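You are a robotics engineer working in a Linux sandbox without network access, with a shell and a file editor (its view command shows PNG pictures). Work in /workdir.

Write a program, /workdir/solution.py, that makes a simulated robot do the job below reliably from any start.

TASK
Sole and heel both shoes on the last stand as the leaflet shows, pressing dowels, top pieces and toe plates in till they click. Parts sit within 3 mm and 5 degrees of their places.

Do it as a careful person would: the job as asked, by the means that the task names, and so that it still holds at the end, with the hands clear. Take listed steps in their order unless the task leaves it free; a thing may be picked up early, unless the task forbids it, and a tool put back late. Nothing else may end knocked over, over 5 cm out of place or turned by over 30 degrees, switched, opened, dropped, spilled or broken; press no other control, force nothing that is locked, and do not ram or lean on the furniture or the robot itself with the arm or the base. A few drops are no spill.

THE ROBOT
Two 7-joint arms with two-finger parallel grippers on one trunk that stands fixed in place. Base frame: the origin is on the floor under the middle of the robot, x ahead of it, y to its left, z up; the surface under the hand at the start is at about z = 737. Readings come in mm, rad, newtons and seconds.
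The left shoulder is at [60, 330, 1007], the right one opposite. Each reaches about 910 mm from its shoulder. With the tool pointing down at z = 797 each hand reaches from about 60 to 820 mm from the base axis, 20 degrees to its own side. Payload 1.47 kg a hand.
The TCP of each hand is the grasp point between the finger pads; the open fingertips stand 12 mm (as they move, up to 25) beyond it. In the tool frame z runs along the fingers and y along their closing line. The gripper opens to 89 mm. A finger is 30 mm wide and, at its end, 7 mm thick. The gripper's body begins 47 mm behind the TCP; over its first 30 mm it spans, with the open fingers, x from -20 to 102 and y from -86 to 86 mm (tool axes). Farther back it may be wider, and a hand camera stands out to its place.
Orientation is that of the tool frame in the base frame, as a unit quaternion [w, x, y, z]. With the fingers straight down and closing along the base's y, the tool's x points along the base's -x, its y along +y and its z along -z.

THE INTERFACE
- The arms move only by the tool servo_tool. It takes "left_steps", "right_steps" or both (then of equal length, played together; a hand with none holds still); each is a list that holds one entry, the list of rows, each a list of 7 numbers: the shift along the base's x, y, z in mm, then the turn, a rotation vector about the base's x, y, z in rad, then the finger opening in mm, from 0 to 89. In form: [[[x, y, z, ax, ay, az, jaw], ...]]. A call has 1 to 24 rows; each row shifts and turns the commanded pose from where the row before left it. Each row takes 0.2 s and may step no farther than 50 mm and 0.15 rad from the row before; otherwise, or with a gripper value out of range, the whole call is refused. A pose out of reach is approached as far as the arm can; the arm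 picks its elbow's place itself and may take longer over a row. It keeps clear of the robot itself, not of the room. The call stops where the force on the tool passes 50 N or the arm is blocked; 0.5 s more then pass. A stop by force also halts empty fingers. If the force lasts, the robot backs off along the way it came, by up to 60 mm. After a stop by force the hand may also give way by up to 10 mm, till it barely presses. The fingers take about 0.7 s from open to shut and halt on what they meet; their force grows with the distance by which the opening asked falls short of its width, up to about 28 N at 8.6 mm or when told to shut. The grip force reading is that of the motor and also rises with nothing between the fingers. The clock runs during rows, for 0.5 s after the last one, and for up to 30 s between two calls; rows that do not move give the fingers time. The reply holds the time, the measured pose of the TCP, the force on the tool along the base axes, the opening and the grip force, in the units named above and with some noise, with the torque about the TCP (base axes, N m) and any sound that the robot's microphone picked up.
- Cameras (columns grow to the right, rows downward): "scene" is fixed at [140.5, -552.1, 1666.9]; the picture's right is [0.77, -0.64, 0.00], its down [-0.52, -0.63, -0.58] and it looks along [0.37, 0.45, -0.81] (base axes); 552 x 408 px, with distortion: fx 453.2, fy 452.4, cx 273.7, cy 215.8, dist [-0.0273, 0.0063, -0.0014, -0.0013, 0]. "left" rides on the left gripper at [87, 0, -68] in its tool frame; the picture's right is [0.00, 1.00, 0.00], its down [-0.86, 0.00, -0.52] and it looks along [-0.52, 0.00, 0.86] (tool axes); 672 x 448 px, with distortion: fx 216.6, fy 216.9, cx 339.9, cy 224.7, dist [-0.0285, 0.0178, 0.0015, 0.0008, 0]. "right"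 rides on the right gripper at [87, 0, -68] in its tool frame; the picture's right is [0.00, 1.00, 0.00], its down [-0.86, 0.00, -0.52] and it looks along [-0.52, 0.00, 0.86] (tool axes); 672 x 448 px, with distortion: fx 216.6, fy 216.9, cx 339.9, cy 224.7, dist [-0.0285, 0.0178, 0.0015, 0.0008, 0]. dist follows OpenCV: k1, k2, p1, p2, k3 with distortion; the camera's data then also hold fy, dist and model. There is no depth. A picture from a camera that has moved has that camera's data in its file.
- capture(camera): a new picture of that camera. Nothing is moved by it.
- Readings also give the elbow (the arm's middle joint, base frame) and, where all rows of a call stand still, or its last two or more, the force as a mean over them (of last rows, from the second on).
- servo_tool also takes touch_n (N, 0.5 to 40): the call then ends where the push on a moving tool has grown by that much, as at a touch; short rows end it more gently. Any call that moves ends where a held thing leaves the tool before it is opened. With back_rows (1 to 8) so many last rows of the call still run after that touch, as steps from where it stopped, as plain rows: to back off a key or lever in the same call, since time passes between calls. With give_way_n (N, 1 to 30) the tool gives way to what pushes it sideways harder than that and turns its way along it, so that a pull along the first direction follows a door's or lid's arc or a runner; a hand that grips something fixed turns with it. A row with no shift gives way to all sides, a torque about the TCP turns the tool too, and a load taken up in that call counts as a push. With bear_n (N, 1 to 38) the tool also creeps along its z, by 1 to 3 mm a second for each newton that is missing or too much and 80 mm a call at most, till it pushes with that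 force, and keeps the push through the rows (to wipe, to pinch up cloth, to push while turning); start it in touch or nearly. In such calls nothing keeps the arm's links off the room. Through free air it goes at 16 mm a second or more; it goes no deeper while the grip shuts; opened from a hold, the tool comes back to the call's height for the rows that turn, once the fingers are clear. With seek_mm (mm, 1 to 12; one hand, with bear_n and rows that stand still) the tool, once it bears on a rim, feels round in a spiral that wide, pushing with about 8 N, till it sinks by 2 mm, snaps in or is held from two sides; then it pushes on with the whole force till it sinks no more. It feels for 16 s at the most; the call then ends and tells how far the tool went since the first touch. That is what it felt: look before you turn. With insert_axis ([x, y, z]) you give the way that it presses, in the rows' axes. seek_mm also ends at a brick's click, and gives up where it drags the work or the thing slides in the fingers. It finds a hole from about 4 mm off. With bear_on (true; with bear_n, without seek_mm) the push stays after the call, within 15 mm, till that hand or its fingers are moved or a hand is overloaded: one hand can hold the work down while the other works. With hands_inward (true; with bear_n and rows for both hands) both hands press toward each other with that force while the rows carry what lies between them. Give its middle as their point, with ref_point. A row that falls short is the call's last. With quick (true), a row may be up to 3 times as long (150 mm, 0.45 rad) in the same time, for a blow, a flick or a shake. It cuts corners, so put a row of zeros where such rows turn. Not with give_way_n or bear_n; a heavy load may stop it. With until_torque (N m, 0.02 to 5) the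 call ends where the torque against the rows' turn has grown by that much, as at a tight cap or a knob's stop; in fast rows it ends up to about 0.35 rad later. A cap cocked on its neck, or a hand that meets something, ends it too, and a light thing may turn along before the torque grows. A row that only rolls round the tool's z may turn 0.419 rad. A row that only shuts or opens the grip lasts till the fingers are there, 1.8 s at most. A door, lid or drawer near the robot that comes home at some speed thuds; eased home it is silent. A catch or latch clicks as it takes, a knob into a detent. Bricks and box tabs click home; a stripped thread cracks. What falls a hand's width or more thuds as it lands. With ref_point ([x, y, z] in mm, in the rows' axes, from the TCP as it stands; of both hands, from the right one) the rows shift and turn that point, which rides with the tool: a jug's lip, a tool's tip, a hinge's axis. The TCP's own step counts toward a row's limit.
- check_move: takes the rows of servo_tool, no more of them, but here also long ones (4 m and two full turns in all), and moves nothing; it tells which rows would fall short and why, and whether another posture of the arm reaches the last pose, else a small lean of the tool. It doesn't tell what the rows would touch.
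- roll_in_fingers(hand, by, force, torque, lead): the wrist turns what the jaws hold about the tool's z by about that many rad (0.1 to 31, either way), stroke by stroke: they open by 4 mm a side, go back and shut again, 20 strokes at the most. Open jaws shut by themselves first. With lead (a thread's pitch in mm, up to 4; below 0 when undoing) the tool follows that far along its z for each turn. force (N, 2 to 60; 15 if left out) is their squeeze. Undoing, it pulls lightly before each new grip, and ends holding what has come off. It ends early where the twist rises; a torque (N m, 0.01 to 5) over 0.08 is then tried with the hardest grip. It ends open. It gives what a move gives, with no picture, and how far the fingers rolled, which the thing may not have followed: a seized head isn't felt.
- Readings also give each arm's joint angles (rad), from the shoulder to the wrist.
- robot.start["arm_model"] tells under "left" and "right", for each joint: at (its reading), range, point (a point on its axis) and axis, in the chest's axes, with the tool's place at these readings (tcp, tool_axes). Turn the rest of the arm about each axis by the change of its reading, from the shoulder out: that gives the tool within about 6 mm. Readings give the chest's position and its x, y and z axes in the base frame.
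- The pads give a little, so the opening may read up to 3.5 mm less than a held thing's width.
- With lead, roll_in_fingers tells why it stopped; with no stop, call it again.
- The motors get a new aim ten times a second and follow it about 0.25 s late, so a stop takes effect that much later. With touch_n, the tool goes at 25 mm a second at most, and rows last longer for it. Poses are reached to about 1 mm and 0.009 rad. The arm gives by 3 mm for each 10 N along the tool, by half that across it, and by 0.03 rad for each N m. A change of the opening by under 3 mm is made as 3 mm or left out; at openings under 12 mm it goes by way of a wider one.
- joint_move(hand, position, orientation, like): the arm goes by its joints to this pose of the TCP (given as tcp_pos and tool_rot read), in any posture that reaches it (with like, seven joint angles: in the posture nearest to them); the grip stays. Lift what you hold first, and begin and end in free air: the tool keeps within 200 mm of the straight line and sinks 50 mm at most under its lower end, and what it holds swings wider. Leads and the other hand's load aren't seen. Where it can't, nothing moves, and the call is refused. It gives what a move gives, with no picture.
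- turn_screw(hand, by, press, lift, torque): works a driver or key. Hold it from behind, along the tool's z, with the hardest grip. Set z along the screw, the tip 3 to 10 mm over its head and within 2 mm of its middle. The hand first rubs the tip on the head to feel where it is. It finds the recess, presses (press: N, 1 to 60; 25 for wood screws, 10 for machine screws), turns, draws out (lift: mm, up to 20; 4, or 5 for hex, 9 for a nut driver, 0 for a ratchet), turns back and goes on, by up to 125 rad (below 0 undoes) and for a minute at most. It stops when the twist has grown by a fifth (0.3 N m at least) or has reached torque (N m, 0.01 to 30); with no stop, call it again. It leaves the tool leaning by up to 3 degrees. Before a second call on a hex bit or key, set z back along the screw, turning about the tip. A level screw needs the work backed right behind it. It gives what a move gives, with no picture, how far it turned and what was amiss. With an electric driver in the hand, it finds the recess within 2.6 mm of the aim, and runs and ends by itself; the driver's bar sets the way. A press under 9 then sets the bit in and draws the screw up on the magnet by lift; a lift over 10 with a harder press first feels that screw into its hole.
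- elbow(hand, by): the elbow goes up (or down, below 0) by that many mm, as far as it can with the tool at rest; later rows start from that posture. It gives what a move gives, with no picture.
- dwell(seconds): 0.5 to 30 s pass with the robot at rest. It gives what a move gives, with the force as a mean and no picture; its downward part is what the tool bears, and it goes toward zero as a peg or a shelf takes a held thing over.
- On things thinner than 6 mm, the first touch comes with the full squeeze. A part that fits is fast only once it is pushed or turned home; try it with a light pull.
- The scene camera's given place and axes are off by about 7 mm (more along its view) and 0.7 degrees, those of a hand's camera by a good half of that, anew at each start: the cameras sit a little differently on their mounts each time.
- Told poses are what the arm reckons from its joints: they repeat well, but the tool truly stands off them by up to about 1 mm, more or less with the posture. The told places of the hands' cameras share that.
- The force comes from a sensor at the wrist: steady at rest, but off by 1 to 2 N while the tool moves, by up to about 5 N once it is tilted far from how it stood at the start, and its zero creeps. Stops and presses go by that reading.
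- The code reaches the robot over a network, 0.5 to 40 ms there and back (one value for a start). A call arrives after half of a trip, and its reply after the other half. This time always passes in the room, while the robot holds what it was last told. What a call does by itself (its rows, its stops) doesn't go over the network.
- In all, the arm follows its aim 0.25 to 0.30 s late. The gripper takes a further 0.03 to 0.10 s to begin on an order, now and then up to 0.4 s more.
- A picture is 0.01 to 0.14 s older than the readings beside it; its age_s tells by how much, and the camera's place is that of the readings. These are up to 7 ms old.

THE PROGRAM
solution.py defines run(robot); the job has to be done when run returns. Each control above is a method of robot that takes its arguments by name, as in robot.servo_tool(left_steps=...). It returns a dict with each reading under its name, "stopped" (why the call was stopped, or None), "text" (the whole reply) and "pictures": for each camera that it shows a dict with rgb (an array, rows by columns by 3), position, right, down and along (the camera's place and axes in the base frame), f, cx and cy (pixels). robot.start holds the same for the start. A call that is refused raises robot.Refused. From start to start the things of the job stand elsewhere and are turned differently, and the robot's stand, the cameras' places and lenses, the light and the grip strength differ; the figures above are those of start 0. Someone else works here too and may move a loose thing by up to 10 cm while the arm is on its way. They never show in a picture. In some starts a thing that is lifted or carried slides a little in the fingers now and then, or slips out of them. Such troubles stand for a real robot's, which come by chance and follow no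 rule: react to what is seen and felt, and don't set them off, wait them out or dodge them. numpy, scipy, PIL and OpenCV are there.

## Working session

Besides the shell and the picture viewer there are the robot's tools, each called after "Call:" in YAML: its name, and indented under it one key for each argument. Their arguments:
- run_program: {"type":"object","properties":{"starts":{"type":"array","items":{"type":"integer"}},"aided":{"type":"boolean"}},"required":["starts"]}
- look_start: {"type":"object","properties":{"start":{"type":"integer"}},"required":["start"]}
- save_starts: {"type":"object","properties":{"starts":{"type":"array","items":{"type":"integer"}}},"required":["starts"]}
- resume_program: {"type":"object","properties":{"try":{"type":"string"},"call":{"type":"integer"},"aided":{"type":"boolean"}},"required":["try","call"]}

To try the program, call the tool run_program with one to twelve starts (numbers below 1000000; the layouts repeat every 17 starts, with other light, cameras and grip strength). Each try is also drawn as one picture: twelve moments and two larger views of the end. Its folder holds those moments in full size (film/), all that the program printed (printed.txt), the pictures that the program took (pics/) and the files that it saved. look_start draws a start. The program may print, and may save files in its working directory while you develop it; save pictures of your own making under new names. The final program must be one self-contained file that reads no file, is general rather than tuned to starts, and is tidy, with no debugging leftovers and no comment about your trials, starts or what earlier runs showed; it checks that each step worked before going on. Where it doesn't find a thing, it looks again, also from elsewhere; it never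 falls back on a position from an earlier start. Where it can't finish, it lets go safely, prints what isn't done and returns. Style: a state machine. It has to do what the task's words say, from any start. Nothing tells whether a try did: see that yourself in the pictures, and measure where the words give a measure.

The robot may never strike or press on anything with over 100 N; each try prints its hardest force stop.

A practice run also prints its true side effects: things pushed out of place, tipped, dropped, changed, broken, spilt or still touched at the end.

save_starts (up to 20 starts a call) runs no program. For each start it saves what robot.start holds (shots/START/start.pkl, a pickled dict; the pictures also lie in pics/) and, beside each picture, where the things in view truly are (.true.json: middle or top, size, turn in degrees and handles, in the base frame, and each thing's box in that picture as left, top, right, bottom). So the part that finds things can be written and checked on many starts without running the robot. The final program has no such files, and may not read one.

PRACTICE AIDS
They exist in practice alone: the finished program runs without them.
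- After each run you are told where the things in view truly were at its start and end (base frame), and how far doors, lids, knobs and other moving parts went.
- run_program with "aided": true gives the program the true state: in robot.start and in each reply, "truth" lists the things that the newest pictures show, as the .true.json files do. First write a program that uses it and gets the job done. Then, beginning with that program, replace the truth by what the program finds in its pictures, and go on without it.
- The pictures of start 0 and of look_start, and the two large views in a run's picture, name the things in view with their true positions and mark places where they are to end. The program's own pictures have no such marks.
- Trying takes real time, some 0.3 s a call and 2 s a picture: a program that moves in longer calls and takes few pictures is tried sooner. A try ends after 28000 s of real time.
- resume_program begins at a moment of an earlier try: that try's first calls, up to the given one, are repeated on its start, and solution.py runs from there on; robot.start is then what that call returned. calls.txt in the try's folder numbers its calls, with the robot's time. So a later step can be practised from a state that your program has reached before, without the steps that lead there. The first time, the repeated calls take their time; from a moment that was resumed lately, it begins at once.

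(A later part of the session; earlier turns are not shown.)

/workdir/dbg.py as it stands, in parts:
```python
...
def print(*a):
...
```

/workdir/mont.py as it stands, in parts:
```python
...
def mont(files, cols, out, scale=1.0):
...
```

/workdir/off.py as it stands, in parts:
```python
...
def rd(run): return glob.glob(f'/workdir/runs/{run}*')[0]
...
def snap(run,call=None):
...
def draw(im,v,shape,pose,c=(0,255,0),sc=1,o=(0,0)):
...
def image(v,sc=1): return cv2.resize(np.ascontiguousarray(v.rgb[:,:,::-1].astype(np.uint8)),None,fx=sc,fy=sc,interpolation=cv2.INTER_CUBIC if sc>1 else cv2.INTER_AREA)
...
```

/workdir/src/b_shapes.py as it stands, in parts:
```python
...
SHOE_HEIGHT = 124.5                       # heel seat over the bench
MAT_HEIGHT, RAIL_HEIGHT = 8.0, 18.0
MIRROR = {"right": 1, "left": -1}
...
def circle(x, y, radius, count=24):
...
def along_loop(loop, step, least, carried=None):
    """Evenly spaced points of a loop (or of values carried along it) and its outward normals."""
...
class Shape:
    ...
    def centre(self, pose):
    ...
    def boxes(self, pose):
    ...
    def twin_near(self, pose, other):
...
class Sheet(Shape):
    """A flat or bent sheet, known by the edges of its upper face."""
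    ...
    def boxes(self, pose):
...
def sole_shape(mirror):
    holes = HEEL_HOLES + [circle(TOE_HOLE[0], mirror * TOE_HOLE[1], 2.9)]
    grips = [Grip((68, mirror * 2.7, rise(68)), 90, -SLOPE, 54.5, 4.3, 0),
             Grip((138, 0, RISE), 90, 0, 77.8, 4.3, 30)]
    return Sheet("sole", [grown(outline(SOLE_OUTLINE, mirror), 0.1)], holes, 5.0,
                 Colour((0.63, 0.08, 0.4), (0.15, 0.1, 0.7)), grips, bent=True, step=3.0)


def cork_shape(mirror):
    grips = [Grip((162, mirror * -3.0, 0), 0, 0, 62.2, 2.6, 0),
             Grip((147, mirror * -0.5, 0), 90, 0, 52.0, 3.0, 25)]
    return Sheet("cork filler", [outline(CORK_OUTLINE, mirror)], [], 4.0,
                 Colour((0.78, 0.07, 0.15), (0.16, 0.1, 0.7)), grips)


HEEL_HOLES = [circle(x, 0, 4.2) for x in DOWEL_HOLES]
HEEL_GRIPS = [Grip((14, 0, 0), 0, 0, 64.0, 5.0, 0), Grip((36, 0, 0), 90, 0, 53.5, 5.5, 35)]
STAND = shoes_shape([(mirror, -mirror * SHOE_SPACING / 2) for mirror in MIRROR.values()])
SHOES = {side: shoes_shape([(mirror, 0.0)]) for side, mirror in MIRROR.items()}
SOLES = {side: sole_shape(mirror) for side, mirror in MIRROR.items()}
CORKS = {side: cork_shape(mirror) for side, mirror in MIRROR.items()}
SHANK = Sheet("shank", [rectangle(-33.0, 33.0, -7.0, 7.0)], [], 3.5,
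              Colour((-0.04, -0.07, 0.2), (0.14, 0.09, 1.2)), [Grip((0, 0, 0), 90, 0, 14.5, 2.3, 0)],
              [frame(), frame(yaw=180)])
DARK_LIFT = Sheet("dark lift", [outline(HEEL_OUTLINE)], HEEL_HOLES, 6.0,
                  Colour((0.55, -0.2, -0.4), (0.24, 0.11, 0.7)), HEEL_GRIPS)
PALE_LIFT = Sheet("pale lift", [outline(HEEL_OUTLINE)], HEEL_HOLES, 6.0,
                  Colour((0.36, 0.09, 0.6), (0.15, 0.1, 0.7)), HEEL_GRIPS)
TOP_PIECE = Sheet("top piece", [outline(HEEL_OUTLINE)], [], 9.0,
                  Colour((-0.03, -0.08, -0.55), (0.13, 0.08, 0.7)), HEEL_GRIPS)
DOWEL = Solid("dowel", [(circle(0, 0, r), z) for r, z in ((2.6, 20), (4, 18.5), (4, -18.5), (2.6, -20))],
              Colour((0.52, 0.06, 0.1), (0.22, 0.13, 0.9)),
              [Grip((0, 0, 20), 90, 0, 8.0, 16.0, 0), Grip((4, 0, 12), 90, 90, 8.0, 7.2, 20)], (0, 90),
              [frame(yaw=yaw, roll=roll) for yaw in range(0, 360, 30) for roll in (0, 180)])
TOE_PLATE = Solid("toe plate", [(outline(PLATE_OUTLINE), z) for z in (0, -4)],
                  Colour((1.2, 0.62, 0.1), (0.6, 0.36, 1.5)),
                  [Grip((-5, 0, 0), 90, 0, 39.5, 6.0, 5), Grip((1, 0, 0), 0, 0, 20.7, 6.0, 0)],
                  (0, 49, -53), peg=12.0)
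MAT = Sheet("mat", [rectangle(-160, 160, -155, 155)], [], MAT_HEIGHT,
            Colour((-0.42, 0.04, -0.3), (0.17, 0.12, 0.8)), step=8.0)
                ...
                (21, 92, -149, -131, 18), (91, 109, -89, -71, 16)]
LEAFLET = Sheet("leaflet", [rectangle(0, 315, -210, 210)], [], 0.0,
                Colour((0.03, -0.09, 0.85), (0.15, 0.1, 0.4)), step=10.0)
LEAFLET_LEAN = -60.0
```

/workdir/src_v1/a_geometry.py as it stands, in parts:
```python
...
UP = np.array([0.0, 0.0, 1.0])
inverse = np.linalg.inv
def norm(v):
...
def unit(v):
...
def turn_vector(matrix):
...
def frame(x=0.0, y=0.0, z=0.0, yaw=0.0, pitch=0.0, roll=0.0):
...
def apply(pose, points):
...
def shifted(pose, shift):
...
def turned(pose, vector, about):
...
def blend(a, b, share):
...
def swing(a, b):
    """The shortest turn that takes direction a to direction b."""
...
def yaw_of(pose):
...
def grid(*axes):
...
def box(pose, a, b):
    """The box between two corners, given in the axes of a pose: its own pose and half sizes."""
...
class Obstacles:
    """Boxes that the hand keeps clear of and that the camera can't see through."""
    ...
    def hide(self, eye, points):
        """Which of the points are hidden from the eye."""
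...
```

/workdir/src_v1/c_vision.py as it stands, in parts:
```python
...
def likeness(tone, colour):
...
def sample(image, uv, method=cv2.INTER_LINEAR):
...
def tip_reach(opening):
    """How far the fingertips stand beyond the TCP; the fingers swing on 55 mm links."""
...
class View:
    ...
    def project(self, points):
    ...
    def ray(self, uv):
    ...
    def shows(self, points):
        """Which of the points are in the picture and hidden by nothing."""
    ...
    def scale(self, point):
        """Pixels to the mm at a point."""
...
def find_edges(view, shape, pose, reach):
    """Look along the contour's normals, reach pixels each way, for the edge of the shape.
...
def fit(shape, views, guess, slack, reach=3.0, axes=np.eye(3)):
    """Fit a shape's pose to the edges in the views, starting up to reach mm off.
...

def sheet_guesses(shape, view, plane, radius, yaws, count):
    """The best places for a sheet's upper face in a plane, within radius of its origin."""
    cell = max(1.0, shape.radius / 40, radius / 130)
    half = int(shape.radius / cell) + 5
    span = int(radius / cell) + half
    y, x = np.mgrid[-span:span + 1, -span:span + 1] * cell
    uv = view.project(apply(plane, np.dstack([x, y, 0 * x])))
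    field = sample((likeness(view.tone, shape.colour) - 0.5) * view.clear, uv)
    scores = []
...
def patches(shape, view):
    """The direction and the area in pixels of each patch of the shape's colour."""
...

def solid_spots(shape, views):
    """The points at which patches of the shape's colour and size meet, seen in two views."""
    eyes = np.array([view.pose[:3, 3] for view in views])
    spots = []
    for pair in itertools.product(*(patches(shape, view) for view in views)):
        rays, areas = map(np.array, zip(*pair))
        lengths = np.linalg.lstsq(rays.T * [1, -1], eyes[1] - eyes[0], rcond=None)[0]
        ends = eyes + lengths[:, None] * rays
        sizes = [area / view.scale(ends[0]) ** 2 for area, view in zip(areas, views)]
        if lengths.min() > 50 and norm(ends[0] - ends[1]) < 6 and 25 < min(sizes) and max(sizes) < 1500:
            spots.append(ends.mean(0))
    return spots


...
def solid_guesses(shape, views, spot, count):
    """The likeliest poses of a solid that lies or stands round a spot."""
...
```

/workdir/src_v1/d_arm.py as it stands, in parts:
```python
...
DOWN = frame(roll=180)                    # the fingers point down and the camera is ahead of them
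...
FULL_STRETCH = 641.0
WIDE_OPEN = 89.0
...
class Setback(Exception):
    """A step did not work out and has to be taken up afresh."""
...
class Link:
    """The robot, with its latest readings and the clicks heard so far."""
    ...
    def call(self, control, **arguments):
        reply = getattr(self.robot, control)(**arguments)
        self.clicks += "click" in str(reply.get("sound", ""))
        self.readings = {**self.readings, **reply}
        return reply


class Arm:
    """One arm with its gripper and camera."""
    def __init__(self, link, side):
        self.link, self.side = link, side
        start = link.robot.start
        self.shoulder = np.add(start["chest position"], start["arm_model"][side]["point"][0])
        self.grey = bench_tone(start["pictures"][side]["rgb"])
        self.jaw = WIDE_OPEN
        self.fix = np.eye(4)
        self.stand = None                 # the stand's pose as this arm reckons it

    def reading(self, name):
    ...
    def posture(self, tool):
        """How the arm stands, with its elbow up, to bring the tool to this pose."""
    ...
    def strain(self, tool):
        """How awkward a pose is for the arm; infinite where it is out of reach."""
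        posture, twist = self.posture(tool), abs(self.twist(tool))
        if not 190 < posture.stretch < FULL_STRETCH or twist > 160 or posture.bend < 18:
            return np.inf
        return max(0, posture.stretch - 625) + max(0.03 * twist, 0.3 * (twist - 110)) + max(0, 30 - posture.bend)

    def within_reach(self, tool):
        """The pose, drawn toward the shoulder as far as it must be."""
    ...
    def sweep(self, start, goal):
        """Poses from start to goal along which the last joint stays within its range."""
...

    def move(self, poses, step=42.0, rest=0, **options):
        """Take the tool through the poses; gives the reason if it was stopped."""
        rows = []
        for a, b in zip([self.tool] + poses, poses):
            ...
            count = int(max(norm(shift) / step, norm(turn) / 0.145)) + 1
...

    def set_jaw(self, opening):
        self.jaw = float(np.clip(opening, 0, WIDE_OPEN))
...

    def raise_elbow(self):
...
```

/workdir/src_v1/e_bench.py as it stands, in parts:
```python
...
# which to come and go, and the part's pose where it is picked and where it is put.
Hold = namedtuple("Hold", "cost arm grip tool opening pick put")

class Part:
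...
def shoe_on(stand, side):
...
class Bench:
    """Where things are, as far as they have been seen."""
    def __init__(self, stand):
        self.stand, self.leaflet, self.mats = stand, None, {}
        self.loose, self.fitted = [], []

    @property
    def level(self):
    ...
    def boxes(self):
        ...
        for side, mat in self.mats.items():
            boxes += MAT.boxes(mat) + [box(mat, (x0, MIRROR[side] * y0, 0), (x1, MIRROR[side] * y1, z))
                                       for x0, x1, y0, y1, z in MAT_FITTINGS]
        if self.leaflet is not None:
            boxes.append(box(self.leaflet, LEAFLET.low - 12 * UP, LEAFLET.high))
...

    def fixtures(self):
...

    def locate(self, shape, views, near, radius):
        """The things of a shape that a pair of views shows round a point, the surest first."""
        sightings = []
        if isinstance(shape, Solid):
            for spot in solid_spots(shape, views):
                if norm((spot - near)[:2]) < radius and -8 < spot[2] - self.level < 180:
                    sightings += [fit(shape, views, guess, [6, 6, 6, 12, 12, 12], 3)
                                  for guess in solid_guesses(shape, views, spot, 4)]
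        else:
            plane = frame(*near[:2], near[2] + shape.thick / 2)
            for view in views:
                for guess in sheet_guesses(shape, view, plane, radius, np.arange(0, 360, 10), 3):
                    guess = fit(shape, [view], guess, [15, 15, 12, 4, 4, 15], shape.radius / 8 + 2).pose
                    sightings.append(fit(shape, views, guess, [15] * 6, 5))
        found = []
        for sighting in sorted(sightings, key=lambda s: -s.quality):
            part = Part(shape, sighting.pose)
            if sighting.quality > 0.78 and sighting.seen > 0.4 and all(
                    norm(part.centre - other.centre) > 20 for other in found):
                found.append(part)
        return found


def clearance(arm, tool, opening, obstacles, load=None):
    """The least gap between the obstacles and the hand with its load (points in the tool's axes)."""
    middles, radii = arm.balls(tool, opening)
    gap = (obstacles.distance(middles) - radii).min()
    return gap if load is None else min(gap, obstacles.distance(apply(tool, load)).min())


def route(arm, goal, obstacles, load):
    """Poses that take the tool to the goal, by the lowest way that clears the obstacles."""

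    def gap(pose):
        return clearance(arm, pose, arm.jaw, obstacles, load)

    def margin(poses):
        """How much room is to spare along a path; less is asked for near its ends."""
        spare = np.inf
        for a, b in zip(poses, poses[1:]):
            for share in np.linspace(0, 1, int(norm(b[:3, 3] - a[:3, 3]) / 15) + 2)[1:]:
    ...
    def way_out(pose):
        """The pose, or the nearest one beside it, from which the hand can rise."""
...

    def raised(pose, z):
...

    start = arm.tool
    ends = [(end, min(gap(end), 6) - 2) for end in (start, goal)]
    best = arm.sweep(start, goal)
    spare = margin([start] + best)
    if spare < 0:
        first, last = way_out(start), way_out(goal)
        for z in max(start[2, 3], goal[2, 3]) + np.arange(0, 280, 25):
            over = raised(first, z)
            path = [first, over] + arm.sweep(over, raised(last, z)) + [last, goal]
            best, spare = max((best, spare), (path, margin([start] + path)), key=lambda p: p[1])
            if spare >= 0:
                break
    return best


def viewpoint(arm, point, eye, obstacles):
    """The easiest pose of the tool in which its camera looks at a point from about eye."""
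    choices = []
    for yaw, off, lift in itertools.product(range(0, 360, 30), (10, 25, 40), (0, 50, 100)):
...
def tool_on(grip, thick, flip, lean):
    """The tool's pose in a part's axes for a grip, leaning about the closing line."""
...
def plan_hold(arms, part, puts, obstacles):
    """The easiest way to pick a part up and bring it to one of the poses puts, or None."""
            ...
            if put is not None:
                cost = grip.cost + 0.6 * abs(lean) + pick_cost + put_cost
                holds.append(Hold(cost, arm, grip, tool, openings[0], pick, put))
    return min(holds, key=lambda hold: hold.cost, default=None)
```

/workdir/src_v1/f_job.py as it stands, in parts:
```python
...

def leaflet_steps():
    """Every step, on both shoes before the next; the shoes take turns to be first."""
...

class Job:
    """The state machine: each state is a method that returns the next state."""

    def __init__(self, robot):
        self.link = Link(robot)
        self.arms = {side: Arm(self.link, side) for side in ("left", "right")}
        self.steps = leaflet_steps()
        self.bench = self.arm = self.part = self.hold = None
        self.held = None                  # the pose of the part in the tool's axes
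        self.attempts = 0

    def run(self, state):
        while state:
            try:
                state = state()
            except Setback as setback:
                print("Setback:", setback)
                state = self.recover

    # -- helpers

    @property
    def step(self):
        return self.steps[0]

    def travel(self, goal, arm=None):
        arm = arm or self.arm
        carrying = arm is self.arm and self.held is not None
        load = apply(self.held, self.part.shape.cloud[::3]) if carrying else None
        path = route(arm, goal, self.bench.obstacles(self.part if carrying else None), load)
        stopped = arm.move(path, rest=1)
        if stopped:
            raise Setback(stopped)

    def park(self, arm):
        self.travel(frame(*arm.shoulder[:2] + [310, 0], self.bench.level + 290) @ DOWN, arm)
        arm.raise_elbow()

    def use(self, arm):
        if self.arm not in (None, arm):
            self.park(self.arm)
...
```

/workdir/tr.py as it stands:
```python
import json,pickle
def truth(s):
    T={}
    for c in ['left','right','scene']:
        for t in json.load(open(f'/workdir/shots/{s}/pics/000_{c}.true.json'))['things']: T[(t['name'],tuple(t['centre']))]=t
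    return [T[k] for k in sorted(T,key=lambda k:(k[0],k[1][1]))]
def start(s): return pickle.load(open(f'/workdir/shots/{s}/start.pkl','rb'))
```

View /workdir/v/a.png

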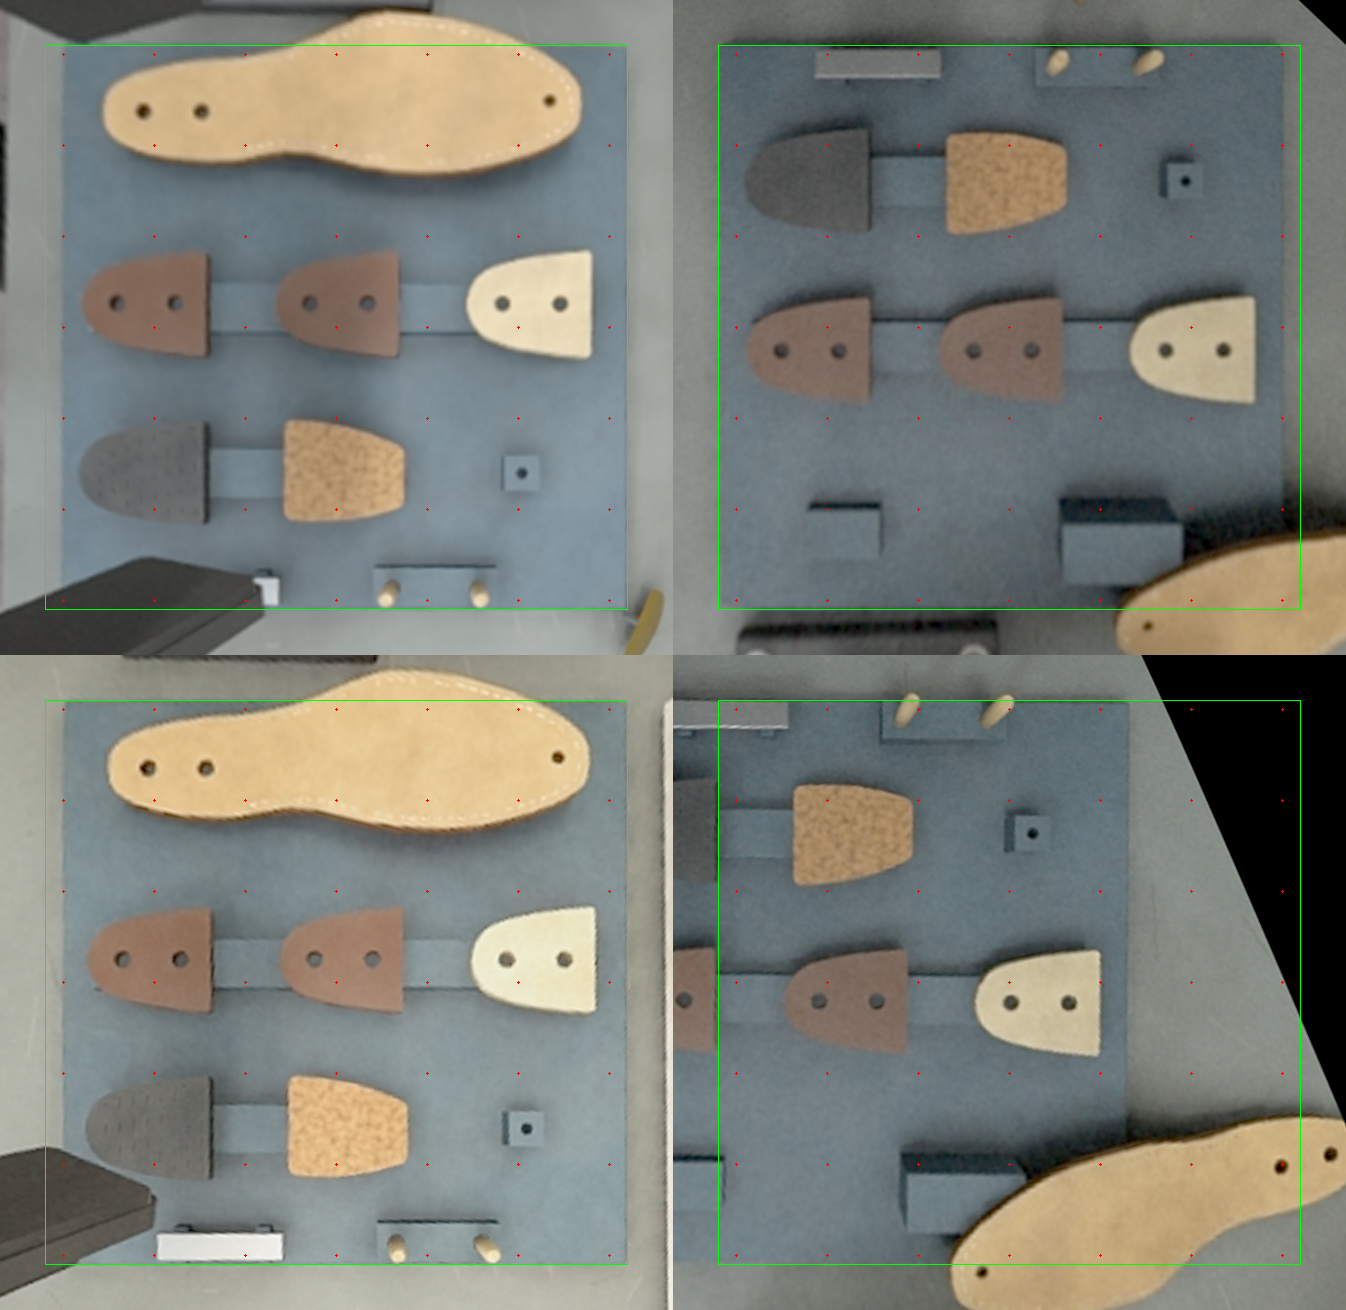

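```bash
cd /workdir && cat > t9.py <<'E'
from off import *
def find_leaflet(views, stand, level):
    poses = np.array([frame(x, y, level, yaw, LEAFLET_LEAN) for x, y, yaw in [(0,0,yaw) for yaw in range(-70, 71, 5)]])
    spots = grid(np.arange(300, 1200, 20), np.arange(-700, 701, 20), (0,))
    rim, normal = along_loop(LEAFLET.loops[0], 45, 0)
    maps = [cv2.blur((likeness(v.tone, LEAFLET.colour) - 0.3) * v.clear, (7, 7)) for v in views]
    choices=[]
    for pose in poses:
        score=0
        for view, field in zip(views, maps):
            for way in (-1, 1):
                points = apply(pose, np.c_[rim + way * 18 * normal, 0 * rim[:, 0]])
                score = score - way * sample(field, view.project(spots[:, None] + points)).sum(1)
        choices.append((score.max(), shifted(pose, spots[score.argmax()])))
    sc,g=max(choices,key=lambda c:c[0])
    return sc,g,rawfit(LEAFLET, views, g, [20,20,2,2,2,6], 20)
ims=[]
for run in ['007']+[f'009_start{s}' for s in (1,2,3,5,6,8,10,16)]:
    run=run+'' ; d=rd(run) if run=='007' else '/workdir/runs/'+run
    import off; off.rd=lambda r,d=d:d
    job=snap(run); b=job.bench; V=[view(run,n) for n in (11,12)]
    t=time.time(); sc,g,s=find_leaflet(V,b.stand,b.level)
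    print(run,round(sc,1),ps(g),ps(s.pose),round(s.quality,2),round(s.seen,2),round(time.time()-t,1))
    for v in V:
        im=image(v); draw(im,v,LEAFLET,g,(255,0,0),1)
        for p in v.project(apply(s.pose,LEAFLET.rim)): cv2.circle(im,tuple(np.clip(p,-99,999).astype(int)),3,(0,255,0),-1)
        ims.append(cv2.resize(im,None,fx=.45,fy=.45,interpolation=cv2.INTER_AREA))
mont(ims,4,'v/a.png')
E
sed -i "s#^def rd(run).*#def rd(run): return (glob.glob(f'/workdir/runs/{run}') or glob.glob('/workdir/runs/'+run.replace('/','_start')) or glob.glob(f'/workdir/runs/{run}*'))[0]#" off.py; python3 t9.py
```

```text
>>> 007 16.0 [ 660.   -300.    735.25] yaw 0.0 tilt 60.0 [ 658.01 -286.7   740.92] yaw -3.2 tilt 59.7 0.97 0.39 0.8
>>> 009_start1 17.8 [ 620.   -320.    743.33] yaw 10.0 tilt 60.0 [ 615.52 -310.62  748.96] yaw 9.1 tilt 60.2 0.97 0.4 0.7
>>> 009_start2 16.2 [ 700.   -320.    742.25] yaw 5.0 tilt 60.0 [ 697.63 -299.31  747.71] yaw 1.8 tilt 60.1 0.97 0.37 0.5
>>> 009_start3 18.0 [ 720.   -280.    747.25] yaw 5.0 tilt 60.0 [ 726.25 -290.75  752.66] yaw 8.5 tilt 60.2 0.97 0.39 0.5
>>> 009_start5 14.1 [ 740.   -280.    730.94] yaw 5.0 tilt 60.0 [ 732.75 -271.45  736.85] yaw 1.7 tilt 60.3 0.97 0.38 0.5
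>>> 009_start6 15.8 [ 860.   -220.    737.94] yaw 5.0 tilt 60.0 [ 869.69 -227.99  742.74] yaw 8.1 tilt 60.0 0.97 0.38 0.5
>>> 009_start8 21.4 [ 820.   -240.    739.23] yaw 5.0 tilt 60.0 [ 826.01 -232.12  744.9 ] yaw 5.7 tilt 60.1 0.97 0.4 0.5
>>> 009_start10 18.4 [ 820.   -200.    748.15] yaw 5.0 tilt 60.0 [ 829.62 -210.95  753.98] yaw 6.7 tilt 60.2 0.97 0.4 0.5
>>> 009_start16 15.1 [ 620.   -420.    740.45] yaw 0.0 tilt 60.0 [ 624.13 -406.99  746.1 ] yaw -1.6 tilt 60.0 0.96 0.38 0.5
```

View /workdir/v/a.png

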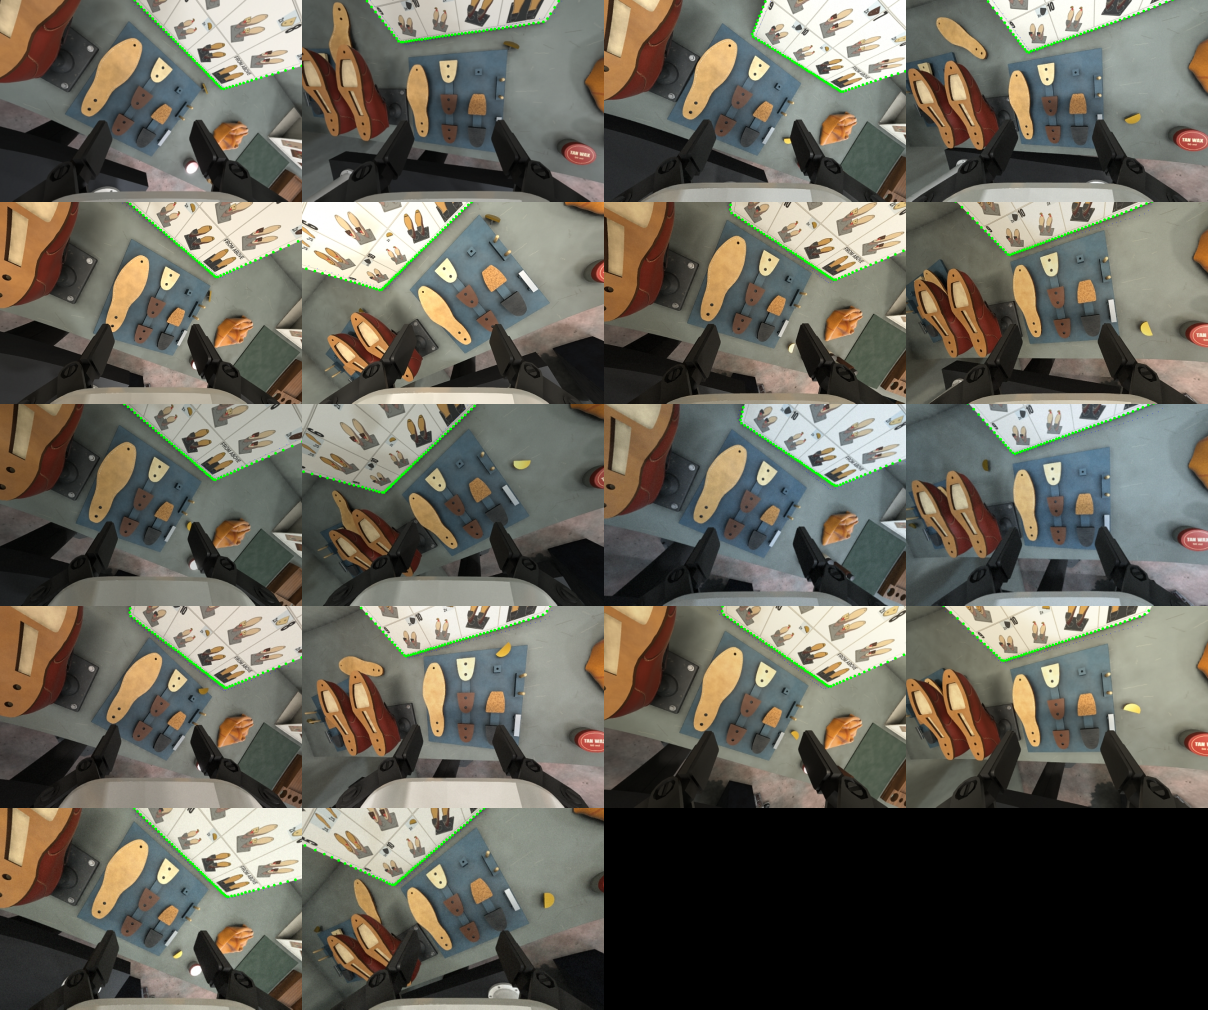

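```bash
cd /workdir && python3 - <<'E'
def sub(p,a,b,new):
    s=open(p).read(); i=s.index(a); j=s.index(b,i) if b else len(s); open(p,'w').write(s[:i]+new+s[j:])
def rep(p,a,b):
    s=open(p).read(); assert s.count(a)==1,(a,s.count(a)); open(p,'w').write(s.replace(a,b))
open('ed.py','w').write('''def _p(p): return {'a':'src/a_geometry.py','b':'src/b_shapes.py','c':'src/c_vision.py','d':'src/d_arm.py','e':'src/e_bench.py','f':'src/f_job.py'}.get(p,p)
def sub(p,a,b,new):
    p=_p(p); s=open(p).read(); i=s.index(a); j=s.index(b,i+1) if b else len(s); open(p,'w').write(s[:i]+new+s[j:])
def rep(p,a,b):
    p=_p(p); s=open(p).read(); assert s.count(a)==1,(a,s.count(a)); open(p,'w').write(s.replace(a,b))
''')
from ed import *
# ---- shapes
rep('b','54.5, 4.3, 0)','54.5, 4.7, 0)'); rep('b','77.8, 4.3, 30)','77.8, 4.7, 30)')
rep('b','62.2, 2.6, 0)','62.2, 3.2, 0)'); rep('b','52.0, 3.0, 25)','52.0, 3.3, 25)'); rep('b','14.5, 2.3, 0)','14.5, 2.6, 0)')
rep('b','64.0, 5.0, 0)','64.0, 5.4, 0)')
sub('b','MAT = Sheet("mat"','LEAFLET = Sheet','''# The right-hand mat, its rests and its holders: x from, x to, y from, y to, height over the bench.
MAT_BLOCKS = [(-155, 155, -155, 155, 8), (-106, -66, 96, 120, 18), (33, 93, 96, 120, 33),
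              (-140, 130, -4, 20, 18), (-140, 30, -92, -68, 18), (-92, -84, -150, -134, 18),
              (-48, -40, -150, -134, 18), (15, 85, -150, -130, 24), (88, 106, -89, -71, 22)]
''')
s=open('src/b_shapes.py').read().rstrip()+'''


def mat_places(side):
    """The shapes that a mat is made for, each with its pose there."""
    places = [(SHANK, -65.7, -142.5, 21.5), (CORKS[side], -159.7, -79, 22), (DOWEL, 27.5, -140, 30),
              (DOWEL, 72.5, -140, 30), (SOLES[side], -102.3, 108, 23), (DARK_LIFT, -115.3, 8, 24),
              (DARK_LIFT, -15.2, 8, 24), (PALE_LIFT, 85, 8, 24), (TOP_PIECE, -115.3, -80, 27)]
    return [(shape, frame(x, MIRROR[side] * y, z)) for shape, x, y, z in places]


'''
open('src/b_shapes.py','w').write(s.replace('MAT_HEIGHT, RAIL_HEIGHT = 8.0, 18.0','RAIL_HEIGHT = 18.0'))
# ---- vision
rep('c','def sheet_guesses(','''def fit_resting(shape, views, guess, reach):
    """Fit a loose part; it is taken to be level unless the views say otherwise."""
    free = fit(shape, views, guess, [6, 6, 6, 6, 6, 8], reach)
    face = free.pose[:3, 2]
    lean = swing(face, np.sign(face[2]) * UP)
    if norm(lean) > 15:
        return free
    level = fit(shape, views, turned(free.pose, lean, shape.centre(free.pose)), [6, 6, 6, 0.15, 0.15, 8], 2)
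    return level if level.quality > free.quality - 0.02 else free


def leaflet_guess(views, level):
    """The pose in which the leaflet, leaning back on the bench, best covers what is white."""
    spots = grid(np.arange(300, 1200, 20), np.arange(-700, 701, 20), (level + 5,))
    rim, normal = along_loop(LEAFLET.loops[0], 45, 0)
    fields = [cv2.blur((likeness(view.tone, LEAFLET.colour) - 0.3) * view.clear, (7, 7)) for view in views]
    choices = []
    for yaw in range(-70, 71, 5):
        pose, score = frame(yaw=yaw, pitch=LEAFLET_LEAN), 0
        for (view, field), way in itertools.product(zip(views, fields), (-1, 1)):
            points = apply(pose, np.c_[rim + way * 18 * normal, np.zeros(len(rim))])
            score = score - way * sample(field, view.project(spots[:, None] + points)).sum(1)
        choices.append((score.max(), shifted(pose, spots[score.argmax()])))
    return max(choices, key=lambda choice: choice[0])[1]


def sheet_guesses(''')
# ---- arm
rep('d','''self.clicks += "click" in str(reply.get("sound", ""))''','''self.clicks += any(sound in str(reply.get("heard")) for sound in ("snap", "click"))''')
rep('d','''        self.fix = np.eye(4)
''','''        self.aim = self.tool              # where the rows sent so far have led the tool
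        self.fix = np.eye(4)
''')
rep('d','''        if not 190 < posture.stretch < FULL_STRETCH or twist > 160 or posture.bend < 18:
            return np.inf
        return max(0, posture.stretch - 625) + max(0.03 * twist, 0.3 * (twist - 110)) + max(0, 30 - posture.bend)''',
'''        if not 205 < posture.stretch < FULL_STRETCH or twist > 160 or posture.bend < 18:
            return np.inf
        return (max(0, posture.stretch - 625, 0.2 * (260 - posture.stretch))
                + max(0.03 * twist, 0.4 * (twist - 105)) + max(0, 30 - posture.bend))''')
sub('d','    def move(self','    def set_jaw','''    def move(self, poses, step=32.0, rest=0, **options):
        """Take the tool through the poses and let it rest; gives the reason if it was stopped."""
        path = [self.aim]
        for a, b in zip(path + poses, poses):
            count = int(max(norm(b[:3, 3] - a[:3, 3]) / step, norm(turn_vector(b @ inverse(a))) / 7.5)) + 1
            path += [blend(a, b, (i + 1) / count) for i in range(count)]
        path = path[1:] + path[-1:] * rest
        while path:
            leg, path = path[:24], path[24:]
            rows = [np.r_[b[:3, 3] - a[:3, 3], np.radians(turn_vector(b @ inverse(a))), self.jaw].tolist()
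                    for a, b in zip([self.aim] + leg, leg)]
            reply = self.link.call("servo_tool", **{self.side + "_steps": [rows]}, **options)
            self.aim = leg[-1]
            if reply["stopped"] or "bear_n" in options or "out of reach" in reply["text"]:
                self.aim = self.tool
                return reply["stopped"] or ("the arm fell short" if path else None)
        return None

    def miss(self, goal):
        """How far the fingertips are from where they would be at the goal."""
        tips = grid((-15, 15), (-15, 15), (20,))
        return norm(apply(self.tool, tips) - apply(goal, tips)).mean()

    def settle(self, goal, **options):
        """Bring the tool exactly to a pose close by."""
        for _ in range(5):
            self.aim = blend(self.aim, self.tool, 0.6)
            stopped = self.move([goal], step=5, rest=1, **options)
            if stopped or self.miss(goal) < 0.4:
                return stopped
        return None

    def push(self, force):
        """Lean on what the tool touches, so that the force on the tool nears the given one."""
        excess = self.reading("contact_force") - force
        return self.move([shifted(self.aim, excess * [0.17, 0.17, 0.4])], step=2.0)

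''')
# ---- bench
rep('e','''        self.loose, self.fitted = [], []
''','''        self.loose, self.fitted = [], []
        self.leads = []                   # pairs of a shape and a point where one may lie
''')
sub('e','            boxes += MAT.boxes(mat)','        if self.leaflet','''            boxes += [box(mat, (x0, MIRROR[side] * y0, -20), (x1, MIRROR[side] * y1, z))
                      for x0, x1, y0, y1, z in MAT_BLOCKS]
''')
sub('e','    def locate(','def clearance','''    def locate(self, shape, views, near, radius):
        """The things of a shape that a pair of views shows round a point, the surest first."""
        sightings = []
        if isinstance(shape, Solid):
            for spot in solid_spots(shape, views):
                if norm((spot - near)[:2]) < radius and -8 < spot[2] - self.level < 180:
                    sightings += [fit_resting(shape, views, guess, 3)
                                  for guess in solid_guesses(shape, views, spot, 4)]
        else:
            plane = frame(*near[:2], near[2] + shape.thick / 2)
            for view in views:
                for guess in sheet_guesses(shape, view, plane, radius, np.arange(0, 360, 10), 3):
                    guess = fit(shape, [view], guess, [15, 15, 12, 4, 4, 15], shape.radius / 8 + 2)
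                    if guess.quality > 0.35:
                        guess = fit(shape, views, guess.pose, [15] * 6, 5)
                        sightings.append(fit_resting(shape, views, guess.pose, 3))
        found = []
        for sighting in sorted(sightings, key=lambda s: -s.quality):
            part = Part(shape, sighting.pose)
            if sighting.quality > 0.78 and sighting.seen > 0.4 and all(
                    norm(part.centre - other.centre) > 20 for other in found):
                found.append(part)
        return found

    def note_parts(self, shapes, views, near, radius):
        """Add the parts that the views show, and leads to small ones that they only hint at."""
        for shape in sorted(shapes, key=lambda s: -s.radius):
            for part in self.locate(shape, views, near, radius):
                if all(Obstacles(other.shape.boxes(other.pose)).distance(part.centre) > 3
                       for other in self.loose + self.fitted):
                    self.loose.append(part)
            if shape is TOE_PLATE:
                self.leads += [(shape, point) for view in views for point in hints(shape, view, self.level + 10)
                               if norm(point - near) < radius]

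    def note_mat(self, side):
        """Find a mat from the parts on their rests; its empty rests are leads."""

        def empty(mat):
            places = [(shape, shape.centre(mat @ pose)) for shape, pose in mat_places(side)]
            return [(shape, point) for shape, point in places
                    if not any(part.shape is shape and norm(part.centre - point) < 9 for part in self.loose)]

        mats = [part.pose @ inverse(pose) for part in self.loose
                for shape, pose in mat_places(side) if shape is part.shape]
        mats = [frame(*mat[:2, 3], self.level, yaw_of(mat)) for mat in mats]
        mat = min(mats, key=lambda m: len(empty(m)), default=None)
        if mat is not None and len(empty(mat)) < 6:
            self.mats[side] = mat
            self.leads += empty(mat)

    def note_leaflet(self, views):
        seen = fit(LEAFLET, views, leaflet_guess(views, self.level), [20, 20, 2, 2, 2, 6], 20)
        if seen.quality > 0.7 and seen.seen > 0.25:
            self.leaflet = seen.pose


''')
rep('c','def solid_spots(','''def hints(shape, view, height):
    """The points at a height at which the view shows patches of the shape's colour and size."""
    eye = view.pose[:3, 3]
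    points = [(eye + ray * (height - eye[2]) / ray[2], area) for ray, area in patches(shape, view) if ray[2] < 0]
    return [point for point, area in points
            if 50 < area / view.scale(point) ** 2 < 1500 and view.shows(point[None] + 12 * UP)[0]]


def solid_spots(''')
sub('e','    start = arm.tool\n','def viewpoint','''    start = arm.tool
    ends = [(end, min(gap(end), 6) - 2) for end in (start, goal)]
    best = arm.sweep(start, goal)
    spare = margin([start] + best)
    if spare < 0:
        first, last = way_out(start), way_out(goal)
        for z in max(start[2, 3], goal[2, 3]) + np.arange(0, 230, 25):
            over = raised(first, z)
            path = [first, over] + arm.sweep(over, raised(last, z)) + [last, goal]
            room = margin([start] + path)
            if room > min(spare + 1.5, 0):
                best, spare = path, room
            if spare >= 0 or z > arm.shoulder[2] + 60:
                break
    return best


''')
rep('e','''cost = grip.cost + 0.6 * abs(lean) + pick_cost + put_cost''','''cost = (grip.cost + 0.6 * abs(lean) + pick_cost + put_cost
                        + 0.08 * (abs(part.centre[1] - arm.shoulder[1]) + abs(put[1, 3] - arm.shoulder[1])))''')
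# ---- job
sub('f','class Job:',None,'''class Job:
    """The state machine: each state is a method that returns the next state."""

    def __init__(self, robot):
        self.link = Link(robot)
        self.arms = {side: Arm(self.link, side) for side in ("left", "right")}
        self.steps = leaflet_steps()
        self.bench = self.arm = self.part = self.hold = None
        self.held = None                  # the pose of the part in the tool's axes
        self.target = None                # the pose in which the part is to end
        self.attempts = self.searches = self.rubs = 0

    def run(self, state):
        while state:
            try:
                state = state()
            except Setback as setback:
                print("Setback:", setback)
                state = self.recover

    # -- helpers

    @property
    def step(self):
        return self.steps[0]

    def loose(self, shape):
        return [part for part in self.bench.loose if part.shape is shape]

    def missing(self):
        """The shapes of which fewer are known than needed."""
        needed = [step.shape for step in self.steps]
        return [shape for shape in dict.fromkeys(needed) if len(self.loose(shape)) < needed.count(shape)]

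    def holding(self):
        return self.held is not None and abs(self.arm.opening - self.hold.grip.width + 1) < 4.5

    def travel(self, goal, arm=None):
        arm = arm or self.arm
        carrying = arm is self.arm and self.held is not None
        load = apply(self.held, self.part.shape.cloud[::3]) if carrying else None
        obstacles = self.bench.obstacles(self.part if carrying else None)
        for _ in range(3):
            arm.aim = arm.tool
            stopped = arm.move(route(arm, goal, obstacles, load), rest=1)
            if stopped and "fell short" not in stopped:
                raise Setback(stopped)
            if arm.miss(goal) < 8:
                return
        raise Setback("the arm does not get there")

    def park(self, arm):
        self.travel(frame(*arm.shoulder[:2] + [310, 0], self.bench.level + 290) @ DOWN, arm)
        arm.raise_elbow()

    def use(self, arm):
        if self.arm not in (None, arm):
            self.park(self.arm)
        self.arm = arm

    def look(self):
        return self.arm.look(self.bench.fixtures())

    def scan(self, point, distance, direction=UP):
        """Two views of a point from either side of a direction, or none where the arm can't."""
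        arm = self.arm
        aside = unit(np.cross(UP, point - arm.shoulder + 1e4 * direction))
        tools = [viewpoint(arm, point, point + distance * unit(direction + way * aside),
                           self.bench.obstacles()) for way in (-0.25, 0.25)]
        if any(tool is None for tool in tools):
            return []
        arm.jaw, views = WIDE_OPEN, []
        for tool in sorted(tools, key=lambda t: norm(t[:3, 3] - arm.tool[:3, 3])):
            self.travel(tool)
            views.append(self.look())
        return views

    def seat(self, arm):
        return shoe_on(arm.stand, self.step.side) @ self.step.place

    @property
    def normal(self):
        return self.seat(self.arm)[:3, 2]

    def seen_seat(self, view, pose):
        """The part's place as a view shows it, in which the part itself is at the given pose."""
        side, shape = self.step.side, self.part.shape
        view.hide([apply(pose, shape.cloud)])
        soled = any(part.shape is SOLES[side] for part in self.bench.fitted)
        mark, offset = (SOLES[side], frame(z=5)) if soled else (SHOES[side], frame())
        shoe = shoe_on(self.arm.stand, side)
        seen = fit(mark, [view], shoe @ offset, [1, 1, 0.6, 0.2, 0.2, 1 if soled else 0.3], 3)
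        if seen.quality > 0.75 and seen.seen > 0.2:
            shoe = seen.pose @ inverse(offset)
        return shape.twin_near(shoe @ self.step.place, pose)

    def lose_part(self, point):
        """Forget where the part is, and look for it first round a point."""
        self.bench.loose.remove(self.part)
        self.bench.leads.insert(0, (self.part.shape, point))
        self.part = self.held = None
        self.searches = 0

    # -- states

    def find_stand(self):
        sightings = []
        for side, arm in self.arms.items():
            view = arm.view(self.link.robot.start["pictures"][side])
            plane = frame(550, 0, arm.shoulder[2] - 140)
            sightings += [fit(STAND, [view], guess, [20, 20, 15, 0.7, 0.7, 8], 14)
                          for guess in sheet_guesses(STAND, view, plane, 330, np.arange(0, 360, 6), 2)]
        best = max(sightings, key=lambda s: s.quality)
        self.bench = Bench(frame(*best.pose[:3, 3], yaw_of(best.pose)))
        self.park(self.arms["right"])
        return self.calibrate

    def calibrate(self):
        arm = next(arm for arm in self.arms.values() if arm.stand is None)
        self.use(arm)
        stand, sightings = self.bench.stand, []
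        bearing = np.degrees(np.arctan2(*(stand[:3, 3] - arm.shoulder)[1::-1]))
        for x, y, twist, pitch in ((20, 80, 100, 0), (160, 60, 0, -25), (90, 0, -100, -20), (20, -10, 0, 0)):
            point = apply(shoe_on(stand, arm.side), (x, MIRROR[arm.side] * y, 0))
            tool = frame(yaw=bearing + MIRROR[arm.side] * twist, pitch=pitch) @ DOWN
            self.travel(arm.within_reach(shifted(tool, point - apply(tool, (10, 0, 125)))))
            view = arm.look()
            seen = fit(STAND, [view], stand, [15, 15, 15, 1, 1, 3], 16)
            seen = fit(STAND, [view], seen.pose, [15, 15, 15, 1, 1, 3], 5)
            if seen.quality > 0.7:
                sightings.append((view, find_edges(view, STAND, seen.pose, 2)))
        arm.fix, stand = calibrate(sightings, arm.fix, stand, None)
        self.bench.stand = stand
        arm.jaw = 0.0
        touch = frame(*apply(shoe_on(stand, arm.side), (15, 0, tip_reach(0))), bearing) @ DOWN
        self.travel(shifted(touch, 9 * UP))
        arm.move([shifted(touch, -8 * UP)], step=1.2, touch_n=3)
        arm.fix, arm.stand = calibrate(sightings, arm.fix, stand, arm.tool[2, 3] - tip_reach(0))
        self.bench.stand = arm.stand
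        arm.move([shifted(arm.tool, 40 * UP)])
        return self.survey

    def survey(self):
        side, bench = self.arm.side, self.bench
        point = apply(bench.stand, (120, -MIRROR[side] * 290, RAIL_HEIGHT - SHOE_HEIGHT))
        views = self.scan(point, 310)
        if views:
            bench.note_leaflet(views)
            for view in views:
                view.obstacles = bench.fixtures()
            bench.note_parts({step.shape for step in self.steps if step.side == side}, views, point, 330)
            bench.note_mat(side)
        return self.find if all(arm.stand is not None for arm in self.arms.values()) else self.calibrate

    def find(self):
        if self.step.shape in self.missing() and self.searches < len(SEARCH_ROUND):
            return self.search
        return self.plan if self.loose(self.step.shape) else self.give_up

    def search(self):
        """Follow the next lead, or else go on with a round of the whole bench."""
        bench, shape = self.bench, self.step.shape
        leads = [point for kind, point in bench.leads
                 if kind is shape and all(norm(point - part.centre) > 25 for part in self.loose(shape))]
        if leads:
            point, distance = leads[0], 180
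            direction = open_side(point, bench.fixtures())
            bench.leads = [lead for lead in bench.leads if lead[0] is not shape or norm(lead[1] - point) > 50]
        else:
            x, y, lean = SEARCH_ROUND[self.searches]
            point, distance = apply(bench.stand, (x, y, 10 - SHOE_HEIGHT)), 230
            direction = unit(bench.stand[:3, :3] @ [*lean, 1])
            self.searches += 1
        eye = point + distance * direction
        self.use(min(self.arms.values(), key=lambda arm: norm(eye - arm.shoulder)))
        views = self.scan(point, distance, direction)
        if views:
            bench.note_parts(self.missing(), views, point, 200)
            bench.leads = [lead for lead in bench.leads if lead[0] is not shape or not leads
                           or norm(lead[1] - point) > 50]
        return self.find

    def plan(self):
        entry = self.seat(self.arms[self.step.side]) @ frame(z=min(self.step.entry, 7) - 1)
        plans = [(plan_hold(self.arms.values(), part, [entry], self.bench.obstacles(part)), part)
                 for part in self.loose(self.step.shape)]
        plans = [plan for plan in plans if plan[0]]
        if not plans:
            return self.give_up
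        self.hold, self.part = min(plans, key=lambda plan: plan[0].cost + 0.3 * abs(
            plan[1].centre[1] - self.arms[self.step.side].shoulder[1]))
        self.part.pose = self.hold.pick
        self.use(self.hold.arm)
        return self.approach

    def approach(self):
        """Look at the part from beside its grip and from just over it."""
        arm, hold, part = self.arm, self.hold, self.part
        arm.jaw = hold.opening
        lookouts = [arm.within_reach(part.pose @ hold.tool @ frame(x, 0, z))
                    for x, z in ((-60, -60), (-60, -100), (-30, -70), (0, -70), (0, -45))]
        self.travel(max(lookouts, key=lambda tool: (
            arm.strain(tool) < np.inf, min(10, clearance(arm, tool, arm.jaw, self.bench.obstacles())))))
        arm.raise_elbow()
        views = [self.look()]
        seen = fit(part.shape, views, part.pose, [5, 5, 2, 1, 1, 8], 5)
        if seen.quality > 0.6:
            self.travel(arm.within_reach(seen.pose @ hold.tool @ frame(z=-hold.grip.bite - 14)))
            views.append(self.look())
            seen = fit_resting(part.shape, views, seen.pose, 3)
        if seen.quality <= 0.6:
            self.lose_part(part.centre)
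            raise Setback(f"the {part.shape.name} is not where it was")
        part.pose = seen.pose
        return self.grasp

    def grasp(self):
        arm, hold = self.arm, self.hold
        arm.settle(self.part.pose @ hold.tool, touch_n=5)
        self.held = inverse(arm.tool) @ self.part.pose
        self.held[1, 3] = inverse(hold.tool)[1, 3]
        arm.set_jaw(hold.grip.width - 12)
        if self.holding():
            arm.move([shifted(arm.tool, 22 * UP)], step=8)
        if not self.holding():
            raise Setback("the grip missed")
        return self.carry

    def carry(self):
        seat = self.part.shape.twin_near(self.seat(self.arm), self.hold.put)
        over = shifted(seat, (self.step.entry + 16) * self.normal)
        self.travel(self.arm.within_reach(over @ inverse(self.held)))
        return self.align

    def align(self):
        """See how the part sits in the fingers and where its place is, in one picture."""
        arm, shape = self.arm, self.part.shape
        view = self.look()
        if shape is not DOWEL:
            seen = fit(shape, [view], arm.tool @ self.held, [2, 1, 0.6, 1, 3, 3], 4, arm.tool[:3, :3])
            if seen.quality < 0.5:
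                raise Setback("the part sits badly in the fingers")
            self.held = inverse(arm.tool) @ seen.pose
        self.target = self.seen_seat(view, arm.tool @ self.held)
        return self.insert

    def insert(self):
        arm, entry, normal = self.arm, self.step.entry, self.normal
        goal = self.target @ inverse(self.held)

        def short():
            return (arm.tool - goal)[:3, 3] @ normal

        self.link.clicks = self.rubs = 0
        arm.move([shifted(goal, (entry + 9) * normal)], step=5, touch_n=6)
        arm.settle(shifted(goal, (entry + 2) * normal), touch_n=6)
        if not arm.move([shifted(goal, (entry - 4) * normal)], step=1, touch_n=4) or entry > 4:
            for _ in range(3):
                if short() > 2:
                    arm.move([shifted(goal, -2 * normal)], step=2, touch_n=8)
        print("short", self.part.shape.name, round(short(), 1))
        if entry > 4 and short() > 4:
            arm.move([], rest=3, bear_n=12, seek_mm=4, insert_axis=(-normal).tolist())
            print("short after seek", round(short(), 1))
        return self.release

    def release(self):
        arm = self.arm
        self.part.pose, self.held = arm.tool @ self.held, None
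        arm.set_jaw(self.hold.opening)
        arm.move([arm.within_reach(shifted(arm.tool, (self.hold.grip.bite + 16) * UP))], step=10)
        return self.press

    def press(self):
        """Press the part home with the fingertips, and feel how high it stands."""
        arm, shape, grip = self.arm, self.part.shape, self.hold.grip
        arm.jaw = 0.0 if self.step.clicks else max(grip.width - 18, 0)
        tool = self.target @ tool_on(grip._replace(width=arm.jaw, bite=0.1), shape.thick, *self.hold.manner)
        arm.move([shifted(tool, 10 * UP)], rest=4)
        arm.aim = blend(arm.aim, arm.tool, 0.6)
        arm.move([shifted(tool, -6 * UP)], step=1.5, touch_n=4)
        print("before", (arm.tool - tool)[:3, 3])
        if self.step.clicks:
            for force in (20, 35, 45, 48, 48, 48):
                if self.link.clicks or arm.push(force * UP):
                    break
            print("after", (arm.tool - tool)[:3, 3], self.link.clicks, arm.reading("contact_force"))
        arm.move([shifted(tool, 10 * UP)], step=8)
        arm.jaw = self.hold.opening
        arm.move([arm.within_reach(shifted(tool, 30 * UP))], rest=3)
        return self.verify

    def verify(self):
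        shape, view = self.part.shape, self.look()
        seen = fit(shape, [view], self.target, [3, 3, 2, 1, 1, 4], 4)
        target = self.seen_seat(view, seen.pose)
        print("verify", shape.name, self.step.side, round(seen.quality, 2), shape.centre(seen.pose) - shape.centre(target),
              turn_vector(seen.pose @ inverse(target)))
        self.part.pose = self.seat(self.arm)
        self.bench.loose.remove(self.part)
        self.bench.fitted.append(self.part)
        return self.next_step

    def next_step(self):
        self.steps.pop(0)
        self.part, self.attempts, self.searches = None, 0, 0
        return self.find if self.steps else self.finish

    def recover(self):
        arm = self.arm
        self.attempts += 1
        if self.attempts > 4:
            return self.give_up
        if self.holding():
            return self.carry
        if self.held is not None:
            point = self.part.shape.centre(arm.tool @ self.held)
            self.lose_part(np.r_[point[:2], self.bench.level + 12])
            arm.move([arm.within_reach(shifted(arm.tool, 25 * UP))], step=8, touch_n=10)
        return self.find

    def give_up(self):
        print("Not done:", ", ".join(f"{step.shape.name} ({step.side} shoe)" for step in self.steps[:1]))
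        return None

    def finish(self):
        self.park(self.arm)
        return None


def run(robot):
    job = Job(robot)
    job.run(job.find_stand)
''')
rep('f','''def leaflet_steps():''','''# Where to look for a missing part: x and y in the stand's axes, and the camera's lean that way.
SEARCH_ROUND = [(130, 90, (0, 1.2)), (130, -90, (0, -1.2)), (60, 450, (0, 0)), (60, -450, (0, 0)),
                (300, 130, (0, 0)), (260, -200, (0, 0)), (-40, 200, (0, 0)), (-40, -200, (0, 0)),
                (270, 420, (0, 0)), (220, -450, (0, 0)), (-40, 0, (-0.4, 0)), (210, 0, (0.7, 0))]


def leaflet_steps():''')
rep('e','"cost arm grip tool opening pick put"','"cost arm grip manner tool opening pick put"')
rep('e','Hold(cost, arm, grip, tool,','Hold(cost, arm, grip, (flip, lean), tool,')
rep('e','def viewpoint(','''def open_side(point, obstacles):
    """The direction, as near the vertical as may be, from which what is round a point is in sight."""
    points = point + grid((-25, 0, 25), (-25, 0, 25), (14,))
    directions = [apply(frame(yaw=yaw, pitch=lean), UP) for lean in (0, 20, 35, 50) for yaw in range(0, 360, 45)]
    return min(directions, key=lambda direction: obstacles.hide(point + 180 * direction, points).sum())


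def viewpoint(''')
E
python3 build.py "dict(stop=8)"
```

```text
1548 lines
```

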